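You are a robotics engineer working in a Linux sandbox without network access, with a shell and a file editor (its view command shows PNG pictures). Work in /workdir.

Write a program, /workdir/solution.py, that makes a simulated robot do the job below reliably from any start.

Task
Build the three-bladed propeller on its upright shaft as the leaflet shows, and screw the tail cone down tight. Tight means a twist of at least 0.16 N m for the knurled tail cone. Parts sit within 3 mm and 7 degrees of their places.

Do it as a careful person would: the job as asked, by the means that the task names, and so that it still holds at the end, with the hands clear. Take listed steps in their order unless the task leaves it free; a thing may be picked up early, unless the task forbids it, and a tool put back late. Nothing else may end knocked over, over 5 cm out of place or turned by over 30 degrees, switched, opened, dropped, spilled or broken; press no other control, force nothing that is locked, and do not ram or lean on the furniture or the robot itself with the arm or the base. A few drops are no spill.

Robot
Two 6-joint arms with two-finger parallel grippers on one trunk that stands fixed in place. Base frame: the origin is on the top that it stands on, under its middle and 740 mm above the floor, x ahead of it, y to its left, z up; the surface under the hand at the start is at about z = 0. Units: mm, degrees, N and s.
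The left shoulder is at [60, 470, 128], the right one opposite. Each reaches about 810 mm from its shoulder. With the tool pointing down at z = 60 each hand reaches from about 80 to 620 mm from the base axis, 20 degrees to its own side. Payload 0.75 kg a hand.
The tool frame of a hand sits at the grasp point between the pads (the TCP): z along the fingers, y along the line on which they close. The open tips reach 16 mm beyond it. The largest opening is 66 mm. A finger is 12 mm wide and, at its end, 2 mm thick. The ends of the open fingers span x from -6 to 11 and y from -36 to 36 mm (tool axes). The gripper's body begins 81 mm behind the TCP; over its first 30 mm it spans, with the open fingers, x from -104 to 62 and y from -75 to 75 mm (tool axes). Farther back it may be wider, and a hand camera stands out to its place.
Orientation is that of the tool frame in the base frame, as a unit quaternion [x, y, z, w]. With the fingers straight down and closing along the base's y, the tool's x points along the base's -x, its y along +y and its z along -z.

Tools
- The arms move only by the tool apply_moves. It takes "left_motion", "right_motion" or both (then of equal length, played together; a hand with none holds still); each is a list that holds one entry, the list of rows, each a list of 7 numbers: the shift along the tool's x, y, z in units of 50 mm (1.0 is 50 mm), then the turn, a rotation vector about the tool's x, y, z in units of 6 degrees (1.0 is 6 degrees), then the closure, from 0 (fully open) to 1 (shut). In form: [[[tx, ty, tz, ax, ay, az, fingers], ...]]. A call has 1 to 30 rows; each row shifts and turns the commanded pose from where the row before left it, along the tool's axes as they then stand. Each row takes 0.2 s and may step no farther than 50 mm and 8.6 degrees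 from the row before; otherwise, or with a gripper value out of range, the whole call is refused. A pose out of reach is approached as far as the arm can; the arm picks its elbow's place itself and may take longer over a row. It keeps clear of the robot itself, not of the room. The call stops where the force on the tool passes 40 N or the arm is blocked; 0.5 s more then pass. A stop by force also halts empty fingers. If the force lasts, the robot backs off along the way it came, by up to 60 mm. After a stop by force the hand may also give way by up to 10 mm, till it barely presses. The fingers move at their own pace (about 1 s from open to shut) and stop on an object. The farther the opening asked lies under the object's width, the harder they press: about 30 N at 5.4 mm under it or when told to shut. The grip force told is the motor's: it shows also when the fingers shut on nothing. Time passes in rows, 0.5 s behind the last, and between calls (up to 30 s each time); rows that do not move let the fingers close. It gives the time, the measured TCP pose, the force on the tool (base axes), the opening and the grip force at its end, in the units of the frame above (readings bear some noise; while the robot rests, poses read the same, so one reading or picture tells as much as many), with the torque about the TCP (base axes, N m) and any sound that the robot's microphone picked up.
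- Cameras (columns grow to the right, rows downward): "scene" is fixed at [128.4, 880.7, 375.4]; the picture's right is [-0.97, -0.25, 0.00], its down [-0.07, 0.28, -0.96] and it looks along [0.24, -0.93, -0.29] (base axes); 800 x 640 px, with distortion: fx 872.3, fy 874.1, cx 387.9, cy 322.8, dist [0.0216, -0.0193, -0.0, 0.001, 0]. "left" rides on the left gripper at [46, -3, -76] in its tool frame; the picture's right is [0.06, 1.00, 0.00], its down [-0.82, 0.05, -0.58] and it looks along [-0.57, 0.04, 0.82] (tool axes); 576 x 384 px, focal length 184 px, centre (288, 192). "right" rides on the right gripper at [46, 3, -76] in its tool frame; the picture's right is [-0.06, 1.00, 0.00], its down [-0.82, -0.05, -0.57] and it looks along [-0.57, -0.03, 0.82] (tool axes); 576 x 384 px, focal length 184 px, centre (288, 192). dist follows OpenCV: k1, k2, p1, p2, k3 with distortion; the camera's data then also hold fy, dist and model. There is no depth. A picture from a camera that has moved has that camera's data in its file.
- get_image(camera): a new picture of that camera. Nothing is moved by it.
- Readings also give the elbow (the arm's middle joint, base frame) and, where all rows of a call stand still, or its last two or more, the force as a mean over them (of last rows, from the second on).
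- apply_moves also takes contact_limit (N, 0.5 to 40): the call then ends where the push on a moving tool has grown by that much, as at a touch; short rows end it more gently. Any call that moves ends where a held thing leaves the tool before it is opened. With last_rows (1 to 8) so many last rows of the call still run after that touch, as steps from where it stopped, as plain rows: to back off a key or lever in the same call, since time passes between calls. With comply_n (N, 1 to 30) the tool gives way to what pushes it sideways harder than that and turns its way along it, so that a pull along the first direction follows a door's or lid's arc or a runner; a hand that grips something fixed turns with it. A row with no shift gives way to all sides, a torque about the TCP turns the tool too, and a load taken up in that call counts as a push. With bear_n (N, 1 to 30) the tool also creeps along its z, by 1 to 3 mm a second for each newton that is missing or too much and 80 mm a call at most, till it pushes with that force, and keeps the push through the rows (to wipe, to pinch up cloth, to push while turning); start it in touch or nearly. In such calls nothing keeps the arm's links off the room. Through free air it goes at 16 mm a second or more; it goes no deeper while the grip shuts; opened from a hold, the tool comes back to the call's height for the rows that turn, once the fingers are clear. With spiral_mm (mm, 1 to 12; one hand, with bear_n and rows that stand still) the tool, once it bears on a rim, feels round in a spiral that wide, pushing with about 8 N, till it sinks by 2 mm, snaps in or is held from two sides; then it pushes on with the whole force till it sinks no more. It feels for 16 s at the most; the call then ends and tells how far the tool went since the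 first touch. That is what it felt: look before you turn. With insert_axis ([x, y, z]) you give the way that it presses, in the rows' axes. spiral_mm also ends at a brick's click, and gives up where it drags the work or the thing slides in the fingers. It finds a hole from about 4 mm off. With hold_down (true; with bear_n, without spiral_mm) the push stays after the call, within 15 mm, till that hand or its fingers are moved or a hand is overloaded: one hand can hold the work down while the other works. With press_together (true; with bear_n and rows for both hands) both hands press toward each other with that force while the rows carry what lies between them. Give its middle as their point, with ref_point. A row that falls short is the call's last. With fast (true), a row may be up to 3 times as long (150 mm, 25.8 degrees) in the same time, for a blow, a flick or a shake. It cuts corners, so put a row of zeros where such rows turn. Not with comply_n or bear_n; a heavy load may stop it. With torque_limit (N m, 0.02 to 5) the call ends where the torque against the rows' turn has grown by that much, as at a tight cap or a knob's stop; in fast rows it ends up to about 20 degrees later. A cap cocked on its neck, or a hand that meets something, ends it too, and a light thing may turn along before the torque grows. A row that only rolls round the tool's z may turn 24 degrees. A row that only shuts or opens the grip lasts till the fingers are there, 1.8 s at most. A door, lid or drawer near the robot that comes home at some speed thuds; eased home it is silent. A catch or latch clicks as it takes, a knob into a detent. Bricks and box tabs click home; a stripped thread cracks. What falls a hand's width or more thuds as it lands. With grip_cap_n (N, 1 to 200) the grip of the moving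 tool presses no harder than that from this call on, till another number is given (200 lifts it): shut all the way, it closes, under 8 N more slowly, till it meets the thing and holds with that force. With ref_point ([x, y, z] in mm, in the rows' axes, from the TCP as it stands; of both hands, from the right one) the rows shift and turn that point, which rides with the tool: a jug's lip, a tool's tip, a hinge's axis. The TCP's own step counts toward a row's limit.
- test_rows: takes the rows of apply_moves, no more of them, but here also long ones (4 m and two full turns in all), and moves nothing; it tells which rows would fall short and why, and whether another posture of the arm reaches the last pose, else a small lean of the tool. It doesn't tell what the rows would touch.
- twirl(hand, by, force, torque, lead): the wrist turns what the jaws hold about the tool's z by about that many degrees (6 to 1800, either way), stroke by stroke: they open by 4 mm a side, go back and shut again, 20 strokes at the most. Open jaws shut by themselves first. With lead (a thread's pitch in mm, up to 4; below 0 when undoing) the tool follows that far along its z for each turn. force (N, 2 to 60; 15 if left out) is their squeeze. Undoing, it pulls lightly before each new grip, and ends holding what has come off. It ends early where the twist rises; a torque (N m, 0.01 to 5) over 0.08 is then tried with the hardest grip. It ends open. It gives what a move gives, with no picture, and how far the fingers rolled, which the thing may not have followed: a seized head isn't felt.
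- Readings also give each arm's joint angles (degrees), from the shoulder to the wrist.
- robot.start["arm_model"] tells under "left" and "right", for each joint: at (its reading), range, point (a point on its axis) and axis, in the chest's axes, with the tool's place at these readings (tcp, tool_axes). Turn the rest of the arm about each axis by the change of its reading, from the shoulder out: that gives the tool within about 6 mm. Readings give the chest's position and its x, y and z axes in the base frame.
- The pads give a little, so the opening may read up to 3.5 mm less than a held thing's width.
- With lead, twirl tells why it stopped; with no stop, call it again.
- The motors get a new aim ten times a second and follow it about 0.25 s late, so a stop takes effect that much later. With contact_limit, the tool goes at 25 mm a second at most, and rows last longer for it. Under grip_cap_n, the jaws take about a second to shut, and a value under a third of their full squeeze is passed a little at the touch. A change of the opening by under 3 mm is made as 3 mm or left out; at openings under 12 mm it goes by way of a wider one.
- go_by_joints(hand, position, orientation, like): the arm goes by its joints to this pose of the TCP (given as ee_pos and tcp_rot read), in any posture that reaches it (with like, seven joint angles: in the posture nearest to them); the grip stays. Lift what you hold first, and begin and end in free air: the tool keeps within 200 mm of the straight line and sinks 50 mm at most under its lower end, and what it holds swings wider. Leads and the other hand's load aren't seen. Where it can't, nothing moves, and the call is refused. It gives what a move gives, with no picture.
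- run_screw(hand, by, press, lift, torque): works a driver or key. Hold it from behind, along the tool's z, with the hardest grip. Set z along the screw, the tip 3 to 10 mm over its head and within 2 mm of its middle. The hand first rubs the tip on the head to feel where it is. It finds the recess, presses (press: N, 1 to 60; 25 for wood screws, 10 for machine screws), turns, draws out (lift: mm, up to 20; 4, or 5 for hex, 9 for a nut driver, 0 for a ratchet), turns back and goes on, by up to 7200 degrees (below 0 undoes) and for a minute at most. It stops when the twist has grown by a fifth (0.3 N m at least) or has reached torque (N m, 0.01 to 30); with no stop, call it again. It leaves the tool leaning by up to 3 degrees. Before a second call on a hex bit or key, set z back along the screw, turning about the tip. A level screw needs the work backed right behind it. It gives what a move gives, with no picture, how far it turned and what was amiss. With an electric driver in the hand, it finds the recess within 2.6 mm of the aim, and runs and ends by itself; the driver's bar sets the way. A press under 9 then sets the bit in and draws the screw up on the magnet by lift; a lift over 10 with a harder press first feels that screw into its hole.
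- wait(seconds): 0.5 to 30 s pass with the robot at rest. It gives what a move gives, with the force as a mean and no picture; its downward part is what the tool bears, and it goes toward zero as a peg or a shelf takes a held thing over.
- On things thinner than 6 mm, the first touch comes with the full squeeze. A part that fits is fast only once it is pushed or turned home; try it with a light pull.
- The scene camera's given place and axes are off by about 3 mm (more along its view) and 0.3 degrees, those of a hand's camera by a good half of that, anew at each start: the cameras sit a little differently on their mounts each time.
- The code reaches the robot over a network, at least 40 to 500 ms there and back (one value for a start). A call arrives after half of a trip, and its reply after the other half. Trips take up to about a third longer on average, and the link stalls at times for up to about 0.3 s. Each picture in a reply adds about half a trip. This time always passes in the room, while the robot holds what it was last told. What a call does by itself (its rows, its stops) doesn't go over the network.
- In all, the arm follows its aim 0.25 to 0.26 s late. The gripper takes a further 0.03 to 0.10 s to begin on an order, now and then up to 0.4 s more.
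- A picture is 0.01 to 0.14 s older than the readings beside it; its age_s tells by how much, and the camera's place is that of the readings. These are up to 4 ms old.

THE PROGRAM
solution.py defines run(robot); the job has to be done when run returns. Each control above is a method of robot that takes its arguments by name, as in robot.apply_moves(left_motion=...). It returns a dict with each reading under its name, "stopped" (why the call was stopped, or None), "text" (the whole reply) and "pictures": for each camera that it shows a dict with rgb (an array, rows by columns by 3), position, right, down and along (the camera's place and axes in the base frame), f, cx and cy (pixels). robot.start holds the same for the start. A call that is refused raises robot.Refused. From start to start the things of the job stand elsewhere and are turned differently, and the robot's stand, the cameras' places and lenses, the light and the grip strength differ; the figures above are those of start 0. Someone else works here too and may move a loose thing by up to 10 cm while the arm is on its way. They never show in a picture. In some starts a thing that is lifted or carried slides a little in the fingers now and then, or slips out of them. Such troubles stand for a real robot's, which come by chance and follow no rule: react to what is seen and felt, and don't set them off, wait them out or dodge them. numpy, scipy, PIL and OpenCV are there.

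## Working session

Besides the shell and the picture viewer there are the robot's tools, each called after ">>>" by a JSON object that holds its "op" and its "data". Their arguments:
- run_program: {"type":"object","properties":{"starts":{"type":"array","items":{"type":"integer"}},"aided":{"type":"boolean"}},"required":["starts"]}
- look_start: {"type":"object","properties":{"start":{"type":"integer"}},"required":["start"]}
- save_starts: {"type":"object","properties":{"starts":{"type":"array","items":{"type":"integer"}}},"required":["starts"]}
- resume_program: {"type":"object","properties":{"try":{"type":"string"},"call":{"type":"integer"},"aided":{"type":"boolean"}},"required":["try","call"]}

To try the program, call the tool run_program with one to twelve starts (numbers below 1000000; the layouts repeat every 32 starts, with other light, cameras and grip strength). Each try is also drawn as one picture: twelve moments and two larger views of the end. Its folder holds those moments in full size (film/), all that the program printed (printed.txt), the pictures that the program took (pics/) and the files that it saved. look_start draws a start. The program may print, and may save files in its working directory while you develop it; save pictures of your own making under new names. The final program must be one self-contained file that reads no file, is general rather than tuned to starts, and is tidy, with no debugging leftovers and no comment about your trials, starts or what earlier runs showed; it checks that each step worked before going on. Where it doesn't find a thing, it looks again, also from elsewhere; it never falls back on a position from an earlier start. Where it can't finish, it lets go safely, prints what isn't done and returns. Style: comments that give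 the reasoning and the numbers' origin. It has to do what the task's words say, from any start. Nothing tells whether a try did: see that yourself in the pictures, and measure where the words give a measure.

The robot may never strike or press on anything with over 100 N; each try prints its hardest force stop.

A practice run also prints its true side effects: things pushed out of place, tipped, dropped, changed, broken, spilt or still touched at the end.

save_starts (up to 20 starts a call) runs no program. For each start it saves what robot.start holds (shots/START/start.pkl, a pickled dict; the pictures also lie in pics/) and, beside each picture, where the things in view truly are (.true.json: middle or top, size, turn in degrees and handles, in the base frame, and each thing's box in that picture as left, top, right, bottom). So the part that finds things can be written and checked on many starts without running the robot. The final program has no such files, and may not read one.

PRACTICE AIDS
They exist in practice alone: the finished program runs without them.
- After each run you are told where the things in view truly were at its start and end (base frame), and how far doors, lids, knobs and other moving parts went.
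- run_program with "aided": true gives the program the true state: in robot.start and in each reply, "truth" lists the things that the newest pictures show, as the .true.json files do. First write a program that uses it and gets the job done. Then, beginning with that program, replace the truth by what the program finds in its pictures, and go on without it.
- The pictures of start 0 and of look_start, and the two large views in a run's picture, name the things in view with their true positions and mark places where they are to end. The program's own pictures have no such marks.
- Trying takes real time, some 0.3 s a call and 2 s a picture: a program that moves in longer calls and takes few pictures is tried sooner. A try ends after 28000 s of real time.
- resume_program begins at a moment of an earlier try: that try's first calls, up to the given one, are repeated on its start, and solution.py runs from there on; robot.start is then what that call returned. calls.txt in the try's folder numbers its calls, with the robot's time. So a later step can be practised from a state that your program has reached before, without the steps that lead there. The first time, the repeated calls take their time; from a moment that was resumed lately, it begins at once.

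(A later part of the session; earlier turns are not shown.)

```bash
cd /workdir && cat src/c_arm.py src/d_bench.py
```

```text
# ---------------------------------------------------------------------------- the arms

# Link lengths and limits follow robot.start['arm_model']. The six joints are waist,
# shoulder, elbow, forearm roll, wrist pitch and wrist roll.
SHOULDERS = {'left': (60, 470, 128), 'right': (60, -470, 128)}
UPPER_ARM, FOREARM, HAND = (59.54, 0, 300.03), 300, 199.75
JOINT_AXES = (2, 1, 1, 2, 1, 2)
LEVERS = ((0, 0, 0), UPPER_ARM, (0, 0, FOREARM), (0, 0, 0), (0, 0, 0), (0, 0, HAND))
DOWN = turn(1, 180)  # fingers down, closing along y
# Friction keeps a moving joint this far behind its aim. The shoulder, which bears the
# most, lags three times as much when it lifts (negative way) as when it lowers.
LAG_FORWARD = np.array([.1, .4, .3, .25, .2, .15])
LAG_BACKWARD = np.array([.1, 1.4, .3, .25, .2, .15])
WIDEST = 33  # half the largest opening
TIP, TIP_MIDDLE = 16, 3.5  # the fingertips' z, and the x of their middle


def links(side, joints):
    """The frame of each joint and, last, of the tool."""
    frames, T = [], shift(*SHOULDERS[side])
    for axis, angle, lever in zip(JOINT_AXES, np.moveaxis(joints, -1, 0), LEVERS):
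        frames.append(T @ turn(axis, angle))
        T = frames[-1] @ shift(*lever)
    return np.array([*frames, T])


def tool_pose(side, joints):
    return links(side, joints)[-1]


def joints_for(side, T):
    """Elbow-up joint angles for a tool pose; the elbow is straight if it is out of reach."""
    x, y, z = np.moveaxis(T[..., :3, 3] - HAND * T[..., :3, 2] - SHOULDERS[side], -1, 0)
    upper, kink = np.hypot(*UPPER_ARM[::2]), np.arctan2(*UPPER_ARM[::2])
    waist, radius = np.arctan2(y, x) / DEG, np.hypot(x, y)
    cosine = (radius ** 2 + z ** 2 - upper ** 2 - FOREARM ** 2) / (2 * upper * FOREARM)
    bend = np.arccos(np.clip(cosine, -1, 1))
    lean = np.arctan2(radius, z) - np.arctan2(FOREARM * np.sin(bend),
                                              upper + FOREARM * np.cos(bend))
    W = turn(1, -(lean + bend) / DEG) @ turn(2, -waist) @ T
    return np.stack([waist * DEG, lean - kink, bend + kink,
                     np.arctan2(W[..., 1, 2], W[..., 0, 2]),
                     np.arccos(np.clip(W[..., 2, 2], -1, 1)),
                     np.arctan2(W[..., 2, 1], -W[..., 2, 0])], -1) / DEG


def joint_motions(side, joints, point=(0, 0, 0)):
    """The step of a tool point for a degree of each joint (columns), and the torque
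    (N m) that the arm's weight puts on each joint, with guessed masses."""
    frames = links(side, joints)
    pivots = frames[:6, ..., :3, 3]
    axes = np.array([frames[i, ..., :3, axis] for i, axis in enumerate(JOINT_AXES)])
    levers = (frames[-1] @ (*point, 1))[..., :3] - pivots
    motions = np.concatenate([np.cross(axes, levers) * DEG, axes], -1)
    torques = np.zeros(pivots.shape[:-1])
    for newtons, centre, last in ((8, pivots[1:3].mean(0), 1), (9, pivots[2:4].mean(0), 2),
                                  (10, (frames[-1] @ (-15, 0, -120, 1))[..., :3], 5)):
        moments = np.cross(centre - pivots, (0, 0, -newtons / 1000))
        torques[:last + 1] += (moments * axes).sum(-1)[:last + 1]
    return np.moveaxis(motions, 0, -1), np.moveaxis(torques, 0, -1)


def finger_solids(half):
    """The tapering end and the broad base of the finger on the +y side."""
    return [np.vstack([box((-1.5, 8.45), (half, half + 1.6), (TIP,)),
                       box((-18, 18), (half + 4.6, half + 21.6), (-30,))]),
            np.vstack([box((-20, 20), (half + 3.5, half + 23), (-30,)),
                       box((-29, 32), (half + 4, half + 27), (-48, -62))])]


def both(solids):
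    return [solid * (1, side, 1) for solid in solids for side in (1, -1)]


# Rail, hand camera, the housing opposite it and the wrist, each 4 mm larger than life.
BODY = [box((-29, 29), (-79, 79), (-109, -77)), box((0, 68), (-22, 22), (-109, -68)),
        box((-126, 0), (-30, 30), (-154, -94)), box((-49, 49), (-49, 49), (-240, -109))]


class Drift:
    """Learns how far an arm's true pose lies from the one it reads.

    A Gaussian process over the joints: a shift of the base, an offset and a sag under
    weight in each joint, and a small smooth rest. The spreads are those met in pictures.
    """
    PARAMETERS = spread(6, 6, 1.5, 1, 1, 1, 2, 1, 2.5, .01, .15, .2, .5, .4, .3)
    REST = spread(.7, .7, .7, .2, .2, .2)
    PLAY = spread(.3, .3, .3, .1, .1, .1)
    SCALE = np.array([20, 20, 20, 25, 25, 70])

    def __init__(self, side):
        self.side = side
        self.joints, self.features = np.zeros((0, 6)), np.zeros((0, 15))
        self.errors, self.noise, self.inverse = np.zeros(0), np.zeros((0, 0)), np.zeros((0, 0))

    def _features(self, joints):
        motions, torques = joint_motions(self.side, joints)
        base = np.broadcast_to(np.eye(6, 3), motions.shape[:-1] + (3,))
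        return np.concatenate([base, motions, motions * torques[..., None, :]], -1)

    def _near(self, joints):
        return np.exp(-length((joints[..., None, :] - self.joints) / self.SCALE) ** 2 / 2)

    def _kernel(self, joints, features):
        return (features @ self.PARAMETERS @ self.features.T
                + np.kron(self._near(joints), self.REST))

    def error(self, joints):
        """The step from the read pose to the true one."""
        weights = self.inverse @ self.errors
        return (self._features(joints) @ (self.PARAMETERS @ self.features.T @ weights)
                + self._near(joints) @ weights.reshape(-1, 6) @ self.REST)

    def doubt(self, joints):
        """The covariance of that step."""
        features = self._features(joints)
        kernel = self._kernel(joints[None], features)
        return (features @ self.PARAMETERS @ features.T + self.REST + self.PLAY
                - kernel @ self.inverse @ kernel.T)

    def learn(self, joints, error, covariance):
        self.joints = np.vstack([self.joints, joints])
        self.features = np.vstack([self.features, self._features(joints)])
        self.errors = np.r_[self.errors, error]
        self.noise = np.pad(self.noise, (0, 6))
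        self.noise[-6:, -6:] = covariance + self.PLAY
        self.inverse = np.linalg.inv(self._kernel(self.joints, self.features) + self.noise)


class Arm:
    """One arm with its gripper and camera. Poses given to it are true ones."""

    def __init__(self, robot, side):
        self.robot, self.side = robot, side
        self.note(robot.start)
        self.aim = self.read  # rows count from the last commanded pose
        self.closure, self.load = 0., None
        self.given_mount = invert(self.read) @ camera_pose(robot.start['pictures'][side])
        self.mount, self.gain = self.given_mount, np.ones(3)
        self.drift = Drift(side)
        self.trim = np.zeros(6)
        self.play = np.zeros(6)  # what the last picture showed beyond the drift

    def note(self, reply):
        self.read = frame(Rotation.from_quat(reply[self.side + '_tcp_rot']).as_matrix(),
                          reply[self.side + '_ee_pos'])
        self.half = reply[self.side + '_grip_width'] / 2

    @property
    def joints(self):
        return joints_for(self.side, self.read)

    @property
    def pose(self):
        return nudge(self.read, self.drift.error(self.joints) + self.play)

    def joints_at(self, pose):
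        """The joint readings at which the tool truly has this pose."""
        joints = joints_for(self.side, pose)
        for _ in range(2):
            joints = joints_for(self.side, nudge(pose, -self.drift.error(joints) - self.play))
        return joints

    def call(self, control, **arguments):
        """Runs a control of the robot; returns why it stopped, if it did."""
        reply = getattr(self.robot, control)(**arguments)
        self.note(reply)
        if reply['stopped'] or control != 'apply_moves':
            self.aim = self.read
        return reply['stopped']

    def send(self, aims):
        """Plays the aims as rows of at most 50 mm and 8.6 degrees, 30 to a call."""
        rows = []
        for aim in aims:
            start, step = self.aim, gap(self.aim, aim)
            count = int(max(length(step[:3]) / 48, length(step[3:]) / 8.4)) + 1
            for i in range(1, count + 1):
                row = invert(self.aim) @ nudge(start, step * i / count)
                self.aim = nudge(start, step * i / count)
                rows.append([float(v) for v in
                             (*row[:3, 3] / 50, *rotvec(row[:3, :3]) / 6, self.closure)])
        for first in range(0, len(rows), 30):
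            stopped = self.call('apply_moves', **{self.side + '_motion': [rows[first:first + 30]]})
            if stopped:
                raise Trouble(stopped.split(';')[0])

    def drive(self, path, dwell=2, free=True):
        """Follows joint angles, aiming ahead by the lag; at rest it aims at the end,
        toward which the joints go on creeping. free says that nothing holds the hand back."""
        path = np.array(path)
        way = np.clip(np.diff(np.vstack([self.joints, path]), axis=0) / .2, -1, 1)
        ahead = path + way * np.where(way > 0, LAG_FORWARD, LAG_BACKWARD)
        self.send(tool_pose(self.side, [*ahead, *[ahead[-1]] * dwell, path[-1]] + self.trim))
        if free:  # the hand's weight pulls each joint a little off its aim
            self.trim = np.clip(self.trim + .5 * (path[-1] - self.joints), -1, 1)

    def line(self, goal, pace=8, free=True):
        """Goes straight to a pose, at pace mm a row."""
        start = self.pose
        step = gap(start, goal)
        count = int(max(length(step[:3]) / pace, length(step[3:]) / 5)) + 1
        shares = np.arange(1, count + 1)[:, None] / count
        self.drive(self.joints_at(nudge(np.array([start] * count), shares * step)), free=free)

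    def settle(self, goal, point=(0, 0, TIP), across=.6, height=1.5, rounds=8):
        """Works a tool point onto its place. The big joints slip in steps of 2 mm or so,
        so the light wrist, which turns a third of a degree for a mm, takes up the rest."""
        tolerance = np.array([across, across, height, 1.5, 1.5, .8])
        for _ in range(rounds):
            miss = gap(self.pose, goal, point) / tolerance
            if max(length(miss[:2]), abs(miss[2]), length(miss[3:5]), abs(miss[5])) < 1:
                return True
            motions = joint_motions(self.side, self.joints, point)[0] / tolerance[:, None]
            effort = np.diag([2, 1.5, 1.5, .2, .2, .1])
            change = np.linalg.solve(motions.T @ motions + effort ** 2, motions.T @ miss)
            self.drive([self.joints + change], dwell=3)
        return False

    def sink(self, degrees):
        """Aims the shoulder alone this much lower. The shaft's top is about level with
        the shoulder, so that goes straight down, and no other joint slips meanwhile."""
        aim = joints_for(self.side, self.aim)
        self.send(tool_pose(self.side, aim + np.outer((.5, 1, 1), (0, degrees, 0, 0, 0, 0))))

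    def ease(self):
        """Takes the strain off, so that the hand doesn't spring away when it lets go."""
        self.send([tool_pose(self.side, self.joints + self.trim)])

    def grip(self, half):
        """Sets half the opening; 0 shuts with the full squeeze."""
        closure = float(np.clip(1 - half / WIDEST, 0, 1))
        if closure != self.closure:
            self.closure = closure
            self.send([self.aim] * 3)

    def picture(self):
        """A new picture; it also tells where the joints have crept to meanwhile."""
        picture = self.robot.get_image(camera=self.side)['pictures'][self.side]
        self.read = camera_pose(picture) @ invert(self.given_mount)
        return picture

    def calibrate(self, pictures):
        """Finds the camera's true place, which is up to 2 mm off, from the open fingers,
        and a first colour balance from their nearly neutral black."""
        corners = np.concatenate([p['rgb'][335:380, columns].reshape(-1, 3) for p in pictures
                                  for columns in (slice(10, 60), slice(-60, -10))])
        black = np.median(corners, 0) + 1.
        self.gain = black[1] / black * np.exp([.02, 0, -.08])
        fingers = Shape(both(finger_solids(self.half)[:1]), step=1,
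                        keep=lambda p: p[:, 2] > -24)
        targets = [Target(View(p, self.given_mount, self.gain), fingers, np.eye(4),
                          ('black', 'not black')) for p in pictures]
        about = self.given_mount[:3, 3]
        step, _, _ = fit(targets, about, spread(2, 2, 2, .11, .11, .11),
                         (5, 4, 2.5, 1.5, 1, .7, .7))
        self.mount = invert(nudge(np.eye(4), step, about)) @ self.given_mount

    def view(self, picture):
        """The picture at the pose that the drift predicts, with the fingers masked."""
        read = camera_pose(picture) @ invert(self.given_mount)
        joints = joints_for(self.side, read)
        tool = nudge(read, self.drift.error(joints))
        view = View(picture, tool @ self.mount, self.gain)
        view.read, view.joints = read, joints
        view.cover(both(finger_solids(self.half)), tool)
        return view

    def locate(self, view, landmarks):
        """Corrects the view's pose by the landmarks in it, and learns from that."""
        covariance = self.drift.doubt(view.joints)
        tool = nudge(view.read, self.drift.error(view.joints))
        view.pose = tool @ self.mount
        doubt = np.sqrt(np.trace(covariance[:3, :3])) + 3 * np.sqrt(np.trace(covariance[3:, 3:]))
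        blurs = [b for b in (12, 9, 6, 4) if b < doubt] + [2.5, 1.5, 1, .7]
        step = np.zeros(6)
        if len(blurs) > 4:  # only the big two-coloured outlines are safe from far off
            step = fit(landmarks[:2], tool[:3, 3], covariance, blurs[:-2])[0]
        prior = covariance + spread(.4, .4, .4, .1, .1, .1)
        rough = nudge(np.eye(4), step, tool[:3, 3])
        moved = [Target(view, t.shape, rough @ t.pose, t.sides,
                        [(shape, rough @ pose) for shape, pose in t.blockers])
                 for t in landmarks]
        step, share, information = fit(moved, tool[:3, 3], prior, blurs[-4:])
        self.play = np.zeros(6)
        if share < .4:
            return False
        true = invert(nudge(rough, step, tool[:3, 3])) @ tool
        view.pose = true @ self.mount
        noise = np.linalg.inv(information + spread(*[1 / 30] * 3, *[1 / 10] * 3))
        self.drift.learn(view.joints, gap(view.read, true), noise)
        self.play = gap(view.read, true) - self.drift.error(view.joints)
        return True


# ---------------------------------------------------------------------- the work place

class Part:
    def __init__(self, kind, pose, score=0.):
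        self.kind, self.pose, self.score = kind, pose, score
        self.fitted = False  # on the shaft
        self.in_hand = None  # its pose in the tool's axes while it is held
        self.shunned = {}  # per arm, the extra cost of the grips that have failed

    @property
    def shape(self):
        return SHAPES[self.kind]

    @property
    def middle(self):
        return carry(self.pose, self.shape.middle)


def rim(xs, ys, heights):
    corners = box(xs, ys, (0,))[[0, 1, 3, 2]]
    line = np.vstack([np.linspace(a, b, int(length(b - a) / 4))
                      for a, b in zip(corners, np.roll(corners, 1, 0))])
    return np.vstack([line + (0, 0, z) for z in heights])


BOARD_EDGE = rim(BOARD_X, BOARD_Y, (BOARD_TOP,))
FIXTURE_POINTS = np.vstack([rim(*[(-BLOCK_HALF, BLOCK_HALF)] * 2, (BLOCK_TOP, 25)),
                            STEELWORK.skin(), STANDS.skin(3)])
# The foot of the trunk and the pedestals of the arms, as the scene camera shows them.
ROBOT_POINTS = np.vstack([
    lathe([(60, 10), (60, 30), (60, 50), (50, 70), (45, 90), (40, 110), (30, 140)], 40),
    *(lathe([(105, 10), (105, 25), (70, 45), (70, 70), (70, 100), (70, 130), (70, 170)],
            40, at[:2]) for at in SHOULDERS.values())])
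HAND_PLANES = np.array([np.resize(planes_of(solid), (12, 4))
                        for solid in (*finger_solids(0), *BODY)])
SILL = 592  # the window sill on the right reaches to this far from the board's middle


class Bench:
    """What is known of the table: the board, the leaflet and the parts."""

    def __init__(self):
        # Until they are seen: where they would be most in the way.
        self.board = shift(300, 80)
        self.leaflet = np.array([0, 460.])  # its foot is at x = slope * y + offset
        self.parts = []

    def ground(self, points, inset=0, stands=False):
        """The height of what is fixed under each point."""
        x, y = np.moveaxis(points[..., :2] - self.board[:2, 3], -1, 0)
        tops = [(BOARD_TOP, np.maximum(abs(x - np.mean(BOARD_X)) - np.ptp(BOARD_X) / 2,
                                       abs(y) - BOARD_Y[1])),
                (BLOCK_TOP, np.maximum(abs(x), abs(y)) - BLOCK_HALF)]
        if stands:
            tops += [(24, np.maximum(abs(x - px) - 11, abs(y - py) - 9)) for px, py in PEGS]
            tops += [(18, np.hypot(x - RING[0], y - RING[1]) - 18),
                     (20, np.hypot(x - WASHER_POST[0], y - WASHER_POST[1]) - 8)]
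        return np.max([top * (outside < -inset) for top, outside in tops], 0)

    def before_leaflet(self, points):
        """The distance of each point in front of the leaflet's face."""
        x, y, z = np.moveaxis(points, -1, 0)
        return (np.polyval(self.leaflet, y) + z * LEAFLET_RUN / LEAFLET_TOP - x) * .89

    def let_down(self, kind, pose):
        """The pose lowered or raised till the part touches what is under it."""
        points = carry(pose, SKINS[kind][::3])
        return shift(z=(self.ground(points, 1.5, True) - points[:, 2]).max()) @ pose

    def obstacles(self, but=(), rims=True):
        """Points on everything that stands up from the flat tops."""
        return np.vstack([carry(self.board, FIXTURE_POINTS), ROBOT_POINTS,
                          *[carry(self.board, BOARD_EDGE)] * rims,
                          *(carry(p.pose, SKINS[p.kind]) for p in self.parts
                            if p not in but and p.in_hand is None)])

    def headroom(self, poses, half):
        """The hand's clearance from the flat tops and the leaflet. A fingertip that
        grazes a top does no harm on an arm this soft, so that counts 3 mm more."""
        corners = carry(poses, np.vstack([*both(finger_solids(half)), *BODY]))
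        return np.minimum(corners[..., 2] - self.ground(corners) + 3,
                          self.before_leaflet(corners) - 2).min(-1)

    @staticmethod
    def elbowroom(pose, half, points):
        """The hand's clearance from these points, up to 30 mm."""
        local = carry(invert(pose), points)
        local[:, 1] = abs(local[:, 1])
        local = local[(local[:, 2] < 46) & (local[:, 1] < 110) & (abs(local[:, 0] + 30) < 130)]
        planes = HAND_PLANES.copy()
        planes[:2, :, 3] -= planes[:2, :, 1] * half
        return (planes[..., :3] @ local.T + planes[..., 3:]).max(1).min(initial=30)

    def strain(self, side, joints):
        """A cost that grows toward the ends of the joints' ranges; infinite beyond them."""
        waist, shoulder, elbow, twist, pitch, roll = np.moveaxis(joints, -1, 0)
        # A nearly straight elbow loses its hold on the reach, a straight wrist on the roll.
        cost = (ramp(elbow, 45, 24) ** 2 * 6 + ramp(pitch, 108, 122) ** 2 * 4
                + ramp(pitch, 35, 15) ** 2 * 4 + ramp(abs(roll), 150, 169) ** 2 * 4
                + (twist / 70) ** 2)
        valid = ((24 < elbow) & (elbow < 165) & (15 < pitch) & (pitch < 122)
                 & (abs(roll) < 169) & (abs(twist) < 110) & (shoulder < 65))
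        if side == 'right':  # leaning back swings the upper arm's top out toward the sill
            lean = UPPER_ARM[2] * np.sin(shoulder * DEG) - 25
            corner = SHOULDERS[side][1] + lean * np.sin(waist * DEG) - 40 * np.cos(waist * DEG)
            valid &= corner > self.board[1, 3] - SILL
        return np.where(valid, cost, np.inf)

    def landmarks(self, view):
        """The fixed shapes to be sought in a view; the two plainest come first."""
        block = [(BLOCK, self.board)]
        return [Target(view, BOARD, self.board, ('wood', 'green'), block),
                Target(view, BLOCK, self.board, ('blue', 'not blue'), [(STEELWORK, self.board)]),
                Target(view, STEELWORK, self.board, ('not blue', 'blue')),
                Target(view, STANDS, self.board, None, block),
                Target(view, BOARD_RIM, self.board, None, block)]

    def find_board(self, views):
        """Places the board by the block, the one blue square of its size on the table."""
        grid = np.stack(np.mgrid[60:560:4, -400:400:4, BLOCK_TOP:BLOCK_TOP + 1], -1)[:, :, 0]
        blue = cv2.blur(mosaic(views, 'blue', grid), (28, 28))
        if blue.max() < .5:
            raise Trouble('the blue block is not in view')
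        self.board = shift(*grid[blue > blue.max() - .02].mean(0)[:2])

    def find_leaflet(self, views):
        """Fits a line to the foot of the leaflet, where white paper begins."""
        x, y = self.board[:2, 3]
        grid = np.stack(np.mgrid[x + 155:x + 300:2, y - 280:y + 340:10, 0:1], -1)[:, :, 0]
        paper = cv2.blur(mosaic(views, 'steel', grid), (1, 7)) > .5
        foot = grid[paper.argmax(0), np.arange(paper.shape[1])][paper.sum(0) > 12]
        if len(foot) > 10:
            slopes = np.tan(np.arange(-12, 12.1, .5) * DEG)
            offsets = foot[:, 0] - np.outer(slopes, foot[:, 1])
            middles = np.median(offsets, 1)
            best = np.minimum(abs(offsets - middles[:, None]), 5).sum(1).argmin()
            self.leaflet = np.array([slopes[best], middles[best] - 1])

    def cover_leaflet(self, view):
        """Masks the leaflet, whose drawings have the parts' colours."""
        pixels = np.stack(np.meshgrid(*map(np.arange, view.free.shape[::-1])), -1)
        view.free &= self.before_leaflet(view.on_level(pixels, 0)) > 0


def mosaic(views, colour, grid):
    """A colour's share at each point of a level grid, as a mean over the views."""
    total, weight = 0, 1e-6
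    for view in views:
        pixels, depth = view.project(grid), view.depth(grid)
        share = sample(view.free, pixels) * (depth > 50) * (300 / length(grid - view.eye)) ** 4
        total, weight = total + share * sample(view.colour(colour), pixels), weight + share
    return np.float32(total / weight)
```

```bash
cd /workdir && cat src/d_plan.py src/e_job.py
```

```text
# ---------------------------------------------------------------------------- planning

class Grips:
    """The ways to hold one kind of part, as tool poses in its axes.

    The fingertips reach depth beyond the point at height z on the part's axis. tilt
    leans the hand about the closing line, slant across it; then the pads hold the part
    askew, which costs extra. half is half the width held.
    """

    def __init__(self, half, z, depth, spins, tilts, symmetries, slants=(0,), axis=TIP_MIDDLE):
        ways = [(spin, tilt, slant) for spin in spins for tilt in tilts for slant in slants]
        self.half, self.point, self.symmetries = half, (0, 0, z), symmetries
        self.poses = np.array([shift(z=z) @ turn(2, spin) @ turn(1, tilt) @ turn(0, slant) @ DOWN
                               @ shift(-TIP_MIDDLE if tilt else -axis, 0, depth - TIP)
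                               for spin, tilt, slant in ways])
        self.costs = np.array([(slant / 9) ** 2 for _, _, slant in ways])


ROUND, THIRDS = turn(2, np.arange(0, 360, 10)), turn(2, (0, 120, 240))
GRIPS = {
    'bearing': Grips(10.9, 18, 7, (0,), range(-110, 111, 10), ROUND),
    'washer': Grips(16, 2, 5, (0,), range(-40, 41, 10), ROUND),
    'dowelled half': Grips(26, 7, 4.5, range(0, 120, 10), range(-30, 31, 10), THIRDS),
    # Deeper fingers would land on the hub beside the root.
    'vane': Grips(8, 3, 4.5, (0, 180), range(-30, 31, 10), turn(0, (0, 180)), (-14, 0, 14)),
    # The fingers have to come down between the blades.
    'toothed half': Grips(26, 10, 6, (2, 62), range(-30, 31, 10), THIRDS),
    # The cone is screwed on about the tool's z, so its axis has to lie there.
    'cone': Grips(16, 8.5, 6, (0,), range(-110, 111, 10), ROUND, axis=.5),
}
# How parts rest on a flat top when they don't stand.
LYING = {'vane': turn(1, 9) @ turn(0, -16), 'bearing': turn(1, 103), 'cone': turn(1, 106)}
SPARE = 6.5  # the gap between an open finger and the part
BACK_OFF = 45  # the hand pauses this far before a part, which its camera then sees well
DETOUR = 5  # the cost of setting a part down and taking it anew
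UP = np.array([0, 0, 1.])


def tightness(room):
    """The cost of having only this much room (mm) around the hand."""
    return np.where(room > 1, 6 * ramp(room, 8, 1) ** 2, np.inf)


def rate(bench, arm, part, places, grips=None, rise=0, extras=0):
    """For each grip, the least cost of holding the part at one of the places, and that
    place. rise is how far the part has to come down to it; without, it is picked there."""
    ways = GRIPS[part.kind]
    grips = ways.poses if grips is None else grips
    poses = places[None] @ grips[:, None]
    half = min(ways.half + SPARE, WIDEST)
    lean = angle_between(poses[..., :3, 2], -UP)
    costs = np.where(lean < 62, (lean / 33) ** 2 + extras, np.inf)
    some = poses[np.isfinite(costs)]
    joints = arm.joints_at(some)
    away = arm.joints_at(shift(z=rise) @ some if rise else some @ shift(z=-BACK_OFF))
    strain = np.maximum(bench.strain(arm.side, joints), bench.strain(arm.side, away))
    strain[abs(joints - away).max(-1) > 40] = np.inf  # the wrist would flip on the way
    costs[np.isfinite(costs)] += strain + tightness(bench.headroom(some, half))
    points = bench.obstacles(but=[part, *(p for p in bench.parts if p.fitted and rise > 0)])
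    points = points[length(points - places[0, :3, 3]) < 260]
    best, chosen = np.full(len(grips), np.inf), np.zeros(len(grips), int)
    for i, row in enumerate(costs):
        for j in np.argsort(row):
            if row[j] >= best[i]:
                break
            cost = row[j] + tightness(bench.elbowroom(poses[i, j], half, points))
            if cost < best[i]:
                best[i], chosen[i] = cost, j
    return best, places[chosen]


def rate_seats(bench, arm, part, seats, grips=None):
    ways = GRIPS[part.kind]
    places = np.concatenate([seat @ ways.symmetries for seat in seats])
    rise = SHAFT_TOP + 12 - seats[0][2, 3]
    costs, places = rate(bench, arm, part, places, grips, rise)
    if part.kind == 'cone':
        grips = ways.poses if grips is None else grips
        costs[angle_between(grips[:, :3, 2], -UP) > 9] = np.inf
    return costs, places


def rate_rest(bench, arm, part, rest, grips=None):
    """Rates setting the part down at a resting pose. Let go within 25 degrees of
    upright, the cone and the bearing right themselves: they topple only beyond 48."""
    symmetries = GRIPS[part.kind].symmetries
    leans = (0,)
    if part.kind in ('cone', 'bearing') and rest[2, 2] > .99:
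        leans = (0, -8, 8, -16, 16, -24, 24)
    places = np.concatenate([shift(z=16 * abs(np.sin(lean * DEG))) @ rest @ symmetries
                             @ turn(1, lean) for lean in leans])
    extras = np.repeat((np.array(leans) / 14) ** 2, len(symmetries))
    return rate(bench, arm, part, places, grips, 40, extras)


def resting_places(bench, part):
    """Poses in which the part can be left, at a few free spots that both arms reach."""
    grid = np.stack(np.mgrid[110:480:10, -160:161:10, 0:1], -1).reshape(-1, 3).astype(float)
    radius = 50 if part.kind == 'vane' else 32
    under = bench.ground(grid[:, None] + lathe([(radius, 0)], 12))
    room = np.minimum(KDTree(bench.obstacles([part], rims=False)[:, :2]).query(grid[:, :2])[0],
                      bench.before_leaflet(grid) - 40) - radius
    reach = np.max([length((grid - at)[:, :2]) for at in SHOULDERS.values()], 0)
    merit = np.minimum(room, 35) - np.maximum(reach - 530, 0) / 3
    merit[(np.ptp(under, axis=1) > 0) | (under[:, 0] > BOARD_TOP) | (room < 4)] = -np.inf
    attitudes = [np.eye(4)] * (part.kind != 'vane')
    if 'half' in part.kind:
        attitudes = turn(2, (0, 30, 60, 90))
    elif part.kind in LYING:
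        attitudes += [turn(2, heading) @ LYING[part.kind] for heading in range(0, 360, 30)]
    poses = []
    for _ in range(3):
        if np.isfinite(merit.max()):
            spot = grid[merit.argmax()]
            merit[length(grid - spot) < 70] = -np.inf
            poses += [bench.let_down(part.kind, shift(*spot - carry(A, part.shape.middle)) @ A)
                      for A in attitudes]
    return poses


class Plan:
    """An arm takes a part, lying at pose, with a grip, to its seat or else to rest."""

    def __init__(self, cost, arm, part, pose, grip, rest=None):
        self.cost, self.arm, self.part = cost, arm, part
        self.pose, self.grip, self.rest = pose, grip, rest


def make_plan(bench, arms, part, seats, by=None):
    """The cheapest first move of the part toward a seat. Where no one grip does it all,
    it is handed to the other arm, turned or stood up by way of one or two rests."""
    ways = GRIPS[part.kind]

    def picking(pose):
        rated = [rate(bench, arm, part, pose @ ways.symmetries) for arm in arms]
        return np.array([r[0] for r in rated]) + ways.costs, [r[1] for r in rated]

    first, poses = picking(part.pose)
    first += [[np.inf if by not in (arm, None) else 0] for arm in arms]
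    seating = np.array([rate_seats(bench, arm, part, seats)[0] for arm in arms])
    totals, rests = (first + seating)[None], [None]
    if totals.min() > DETOUR + 2 and np.isfinite(first.min()):
        rests += resting_places(bench, part)
        picks = np.array([picking(rest)[0] for rest in rests[1:]])
        puts = DETOUR + np.array([[rate_rest(bench, arm, part, rest)[0] for arm in arms]
                                  for rest in rests[1:]])
        if len(rests) > 1:
            onward = (picks + seating).min((1, 2))
            by_another = (picks[:, None] + puts + onward[:, None, None]).min((1, 2, 3))
            totals = np.concatenate(
                [totals, first + puts + np.minimum(onward, by_another)[:, None, None]])
    way, which, grip = np.unravel_index(totals.argmin(), totals.shape)
    return Plan(totals.min(), arms[which], part, poses[which][grip], ways.poses[grip], rests[way])


# ----------------------------------------------------------------------------- the job

# Tool places (x, distance from the middle line, pitch) from which the camera covers the
# table in three strips; it sees little more than 30 degrees fore and aft.
SURVEY = ((420, 270, -10), (420, 80, -10), (330, 70, 0), (250, 60, 20), (290, 220, 28),
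          (360, 270, 5))
SURVEY_HEIGHT = 200
PARKED = (444, 402, 230)
SEAT_HEIGHTS = {'bearing': 38, 'washer': 66, 'dowelled half': 70, 'vane': 84.8,
                'toothed half': 82, 'cone': 102}
MOUTHS = {'vane': -6.8, 'toothed half': 10}  # where a bore begins, if not at the origin
DOWEL_TOP = 89.4
STOCK = {'bearing': 1, 'washer': 1, 'dowelled half': 1, 'vane': 3, 'toothed half': 1,
         'cone': 1}


class Job:
    def __init__(self, robot):
        self.robot = robot
        self.bench = Bench()
        self.arms = [Arm(robot, side) for side in SHOULDERS]

    # -- moving about

    def travel(self, arm, joints):
        """Goes to these joint angles by the lowest arc that keeps clear of everything."""
        points = self.bench.obstacles()
        start, load, best = arm.joints, arm.load, None
        if load is not None:
            load_planes = planes_of(carry(load.in_hand, box(*zip(load.shape.hull.min(0),
                                                                 load.shape.hull.max(0)))))
        for lift, fold in ((0, 0), (4, 0), (8, 0), (12, 3), (18, 6), (24, 12), (32, 20)):
            t = np.linspace(0, 1, 21)[:, None]
            arc = np.minimum(1, 5 * np.minimum(t, 1 - t)) * (0, -lift, fold, 0, 0, 0)
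            path = start + t * (joints - start) + arc
            poses = nudge(tool_pose(arm.side, path), arm.drift.error(path))
            room = np.minimum(self.bench.headroom(poses, arm.half),
                              [self.bench.elbowroom(T, arm.half, points) for T in poses])
            if load is not None:
                corners = carry(poses @ load.in_hand, load.shape.hull)
                room = np.minimum.reduce([
                    room, (corners[..., 2] - self.bench.ground(corners)).min(1),
                    self.bench.before_leaflet(corners).min(1),
                    [(carry(invert(T), points) @ load_planes[:, :3].T
                      + load_planes[:, 3]).max(1).min() for T in poses]])
            # The arm sags and lags by over a centimetre on its way, less near the ends.
            away = np.minimum(*(length(poses[:, :3, 3] - poses[end, :3, 3]) for end in (0, -1)))
            spare = (room - np.minimum(20, min(room[0], room[-1], 10) - 1 + away / 4)).min()
            if best is None or spare > best[0]:
                best = spare, path, poses
            if spare >= 0:
                break
        _, path, poses = best
        steps = np.array([gap(a, b) for a, b in zip(poses, poses[1:])])
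        rows = np.r_[0, np.maximum(length(steps[:, :3]) / 30, length(steps[:, 3:]) / 7).cumsum()]
        at = np.linspace(0, rows[-1], int(rows[-1]) + 2)[1:]
        arm.play = np.zeros(6)
        arm.drive(np.array([np.interp(at, rows, q) for q in path.T]).T)

    def go(self, arm, pose):
        self.travel(arm, arm.joints_at(pose))

    def park(self, arm):
        x, y, z = PARKED
        place = shift(x, y * np.sign(SHOULDERS[arm.side][1]), z)
        if length(arm.read[:3, 3] - place[:3, 3]) > 30:
            self.travel(arm, joints_for(arm.side, place @ DOWN))

    # -- seeing

    def sweep(self, arm):
        """Pictures of the arm's half of the table."""
        pictures = []
        for x, y, pitch in SURVEY:
            place = shift(x, y * np.sign(SHOULDERS[arm.side][1]), SURVEY_HEIGHT)
            self.travel(arm, joints_for(arm.side, place @ DOWN @ turn(1, pitch)))
            pictures.append(arm.picture())
        self.park(arm)
        return pictures

    def first_survey(self):
        """Calibrates both cameras and finds the board, the leaflet and the parts."""
        for arm in self.arms:
            arm.grip(WIDEST)
            self.park(arm)
        pictures = {arm: self.sweep(arm) for arm in self.arms}
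        for arm in self.arms:
            arm.calibrate(pictures[arm])
        self.bench.find_board([arm.view(p) for arm in self.arms for p in pictures[arm]])
        views = []
        for arm in self.arms:
            self.balance(arm, pictures[arm])
            own = [arm.view(p) for p in pictures[arm]]
            # The views nearest the block go first, while the drift is still unknown.
            for view in sorted(own, key=lambda v: length(v.eye - self.bench.board[:3, 3])):
                arm.locate(view, self.bench.landmarks(view))
            views += own
        self.bench.find_leaflet(views)
        self.take_stock(views)

    def balance(self, arm, pictures):
        """Sets the camera's colour balance by the board's wood."""
        grid = np.stack(np.mgrid[-80:130:6, -250:250:6, BOARD_TOP:BOARD_TOP + 1], -1)
        points = carry(self.bench.board, grid.reshape(-1, 3))
        wood = []
        for view in map(arm.view, pictures):
            pixels = sample(view.raw, view.project(points))[view.shows(points)]
            wood.append(pixels[pixels.max(1) < 250] + 1.)
        wood = np.concatenate(wood)
        arm.gain = np.exp((.17, 0, -.3) - np.median(np.log(wood / wood[:, 1:2]), 0))

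    def spots(self, views, colour):
        """Places where several square centimetres have a part's colour, largest first."""
        found = []
        for view in views:
            mask = np.uint8(view.colour(colour) > .5) & view.free
            if colour == 'brass':  # sheen would cut a blade in two
                mask = cv2.morphologyEx(mask, cv2.MORPH_CLOSE, np.ones((9, 9), np.uint8))
            mask = cv2.morphologyEx(mask, cv2.MORPH_OPEN, np.ones((4, 4), np.uint8))
            _, _, stats, centres = cv2.connectedComponentsWithStats(mask)
            for pixels, centre in zip(stats[1:, cv2.CC_STAT_AREA], centres[1:]):
                spot = view.on_level(centre, self.bench.ground(view.on_level(centre, 20)) + 12)
                area = pixels * (view.depth(spot) / view.focal) ** 2
                on_block = abs(spot - self.bench.board[:3, 3])[:2].max() < 35
                if (100 < area < 6000 and length(spot - view.eye) < 420 and not on_block
                        and spot[0] > 50 and self.bench.before_leaflet(spot) > 0):
                    found.append((area, spot))
        spots = []
        for _, spot in sorted(found, key=lambda f: -f[0]):
            if all(length(spot - other) > 25 for other in spots):
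                spots.append(spot)
        return spots

    def take_stock(self, views):
        """Tells the loose parts apart and shares the places out among them."""
        for view in views:
            self.bench.cover_leaflet(view)
        guesses = []
        for colour in ('brass', 'red', 'steel'):
            for spot in self.spots(views, colour)[:10]:
                around = spot + box((-25, 0, 25), (-25, 0, 25), (0,))
                near = sorted((v for v in views if v.shows(around).sum() > 3),
                              key=lambda v: length(spot - v.eye) / v.shows(around).mean() ** 2)
                for kind in STOCK:
                    if near and COLOURS[kind] == colour:
                        score, pose = recognise(near[:3], kind, spot, self.bench.let_down)
                        guesses.append(Part(kind, pose, score))
        parts = self.bench.parts
        for guess in sorted(guesses, key=lambda g: -g.score):
            if (sum(p.kind == guess.kind for p in parts) < STOCK[guess.kind]
                    and all(length(p.middle - guess.middle) > 30 for p in parts)):
                parts.append(guess)
        return guesses
```

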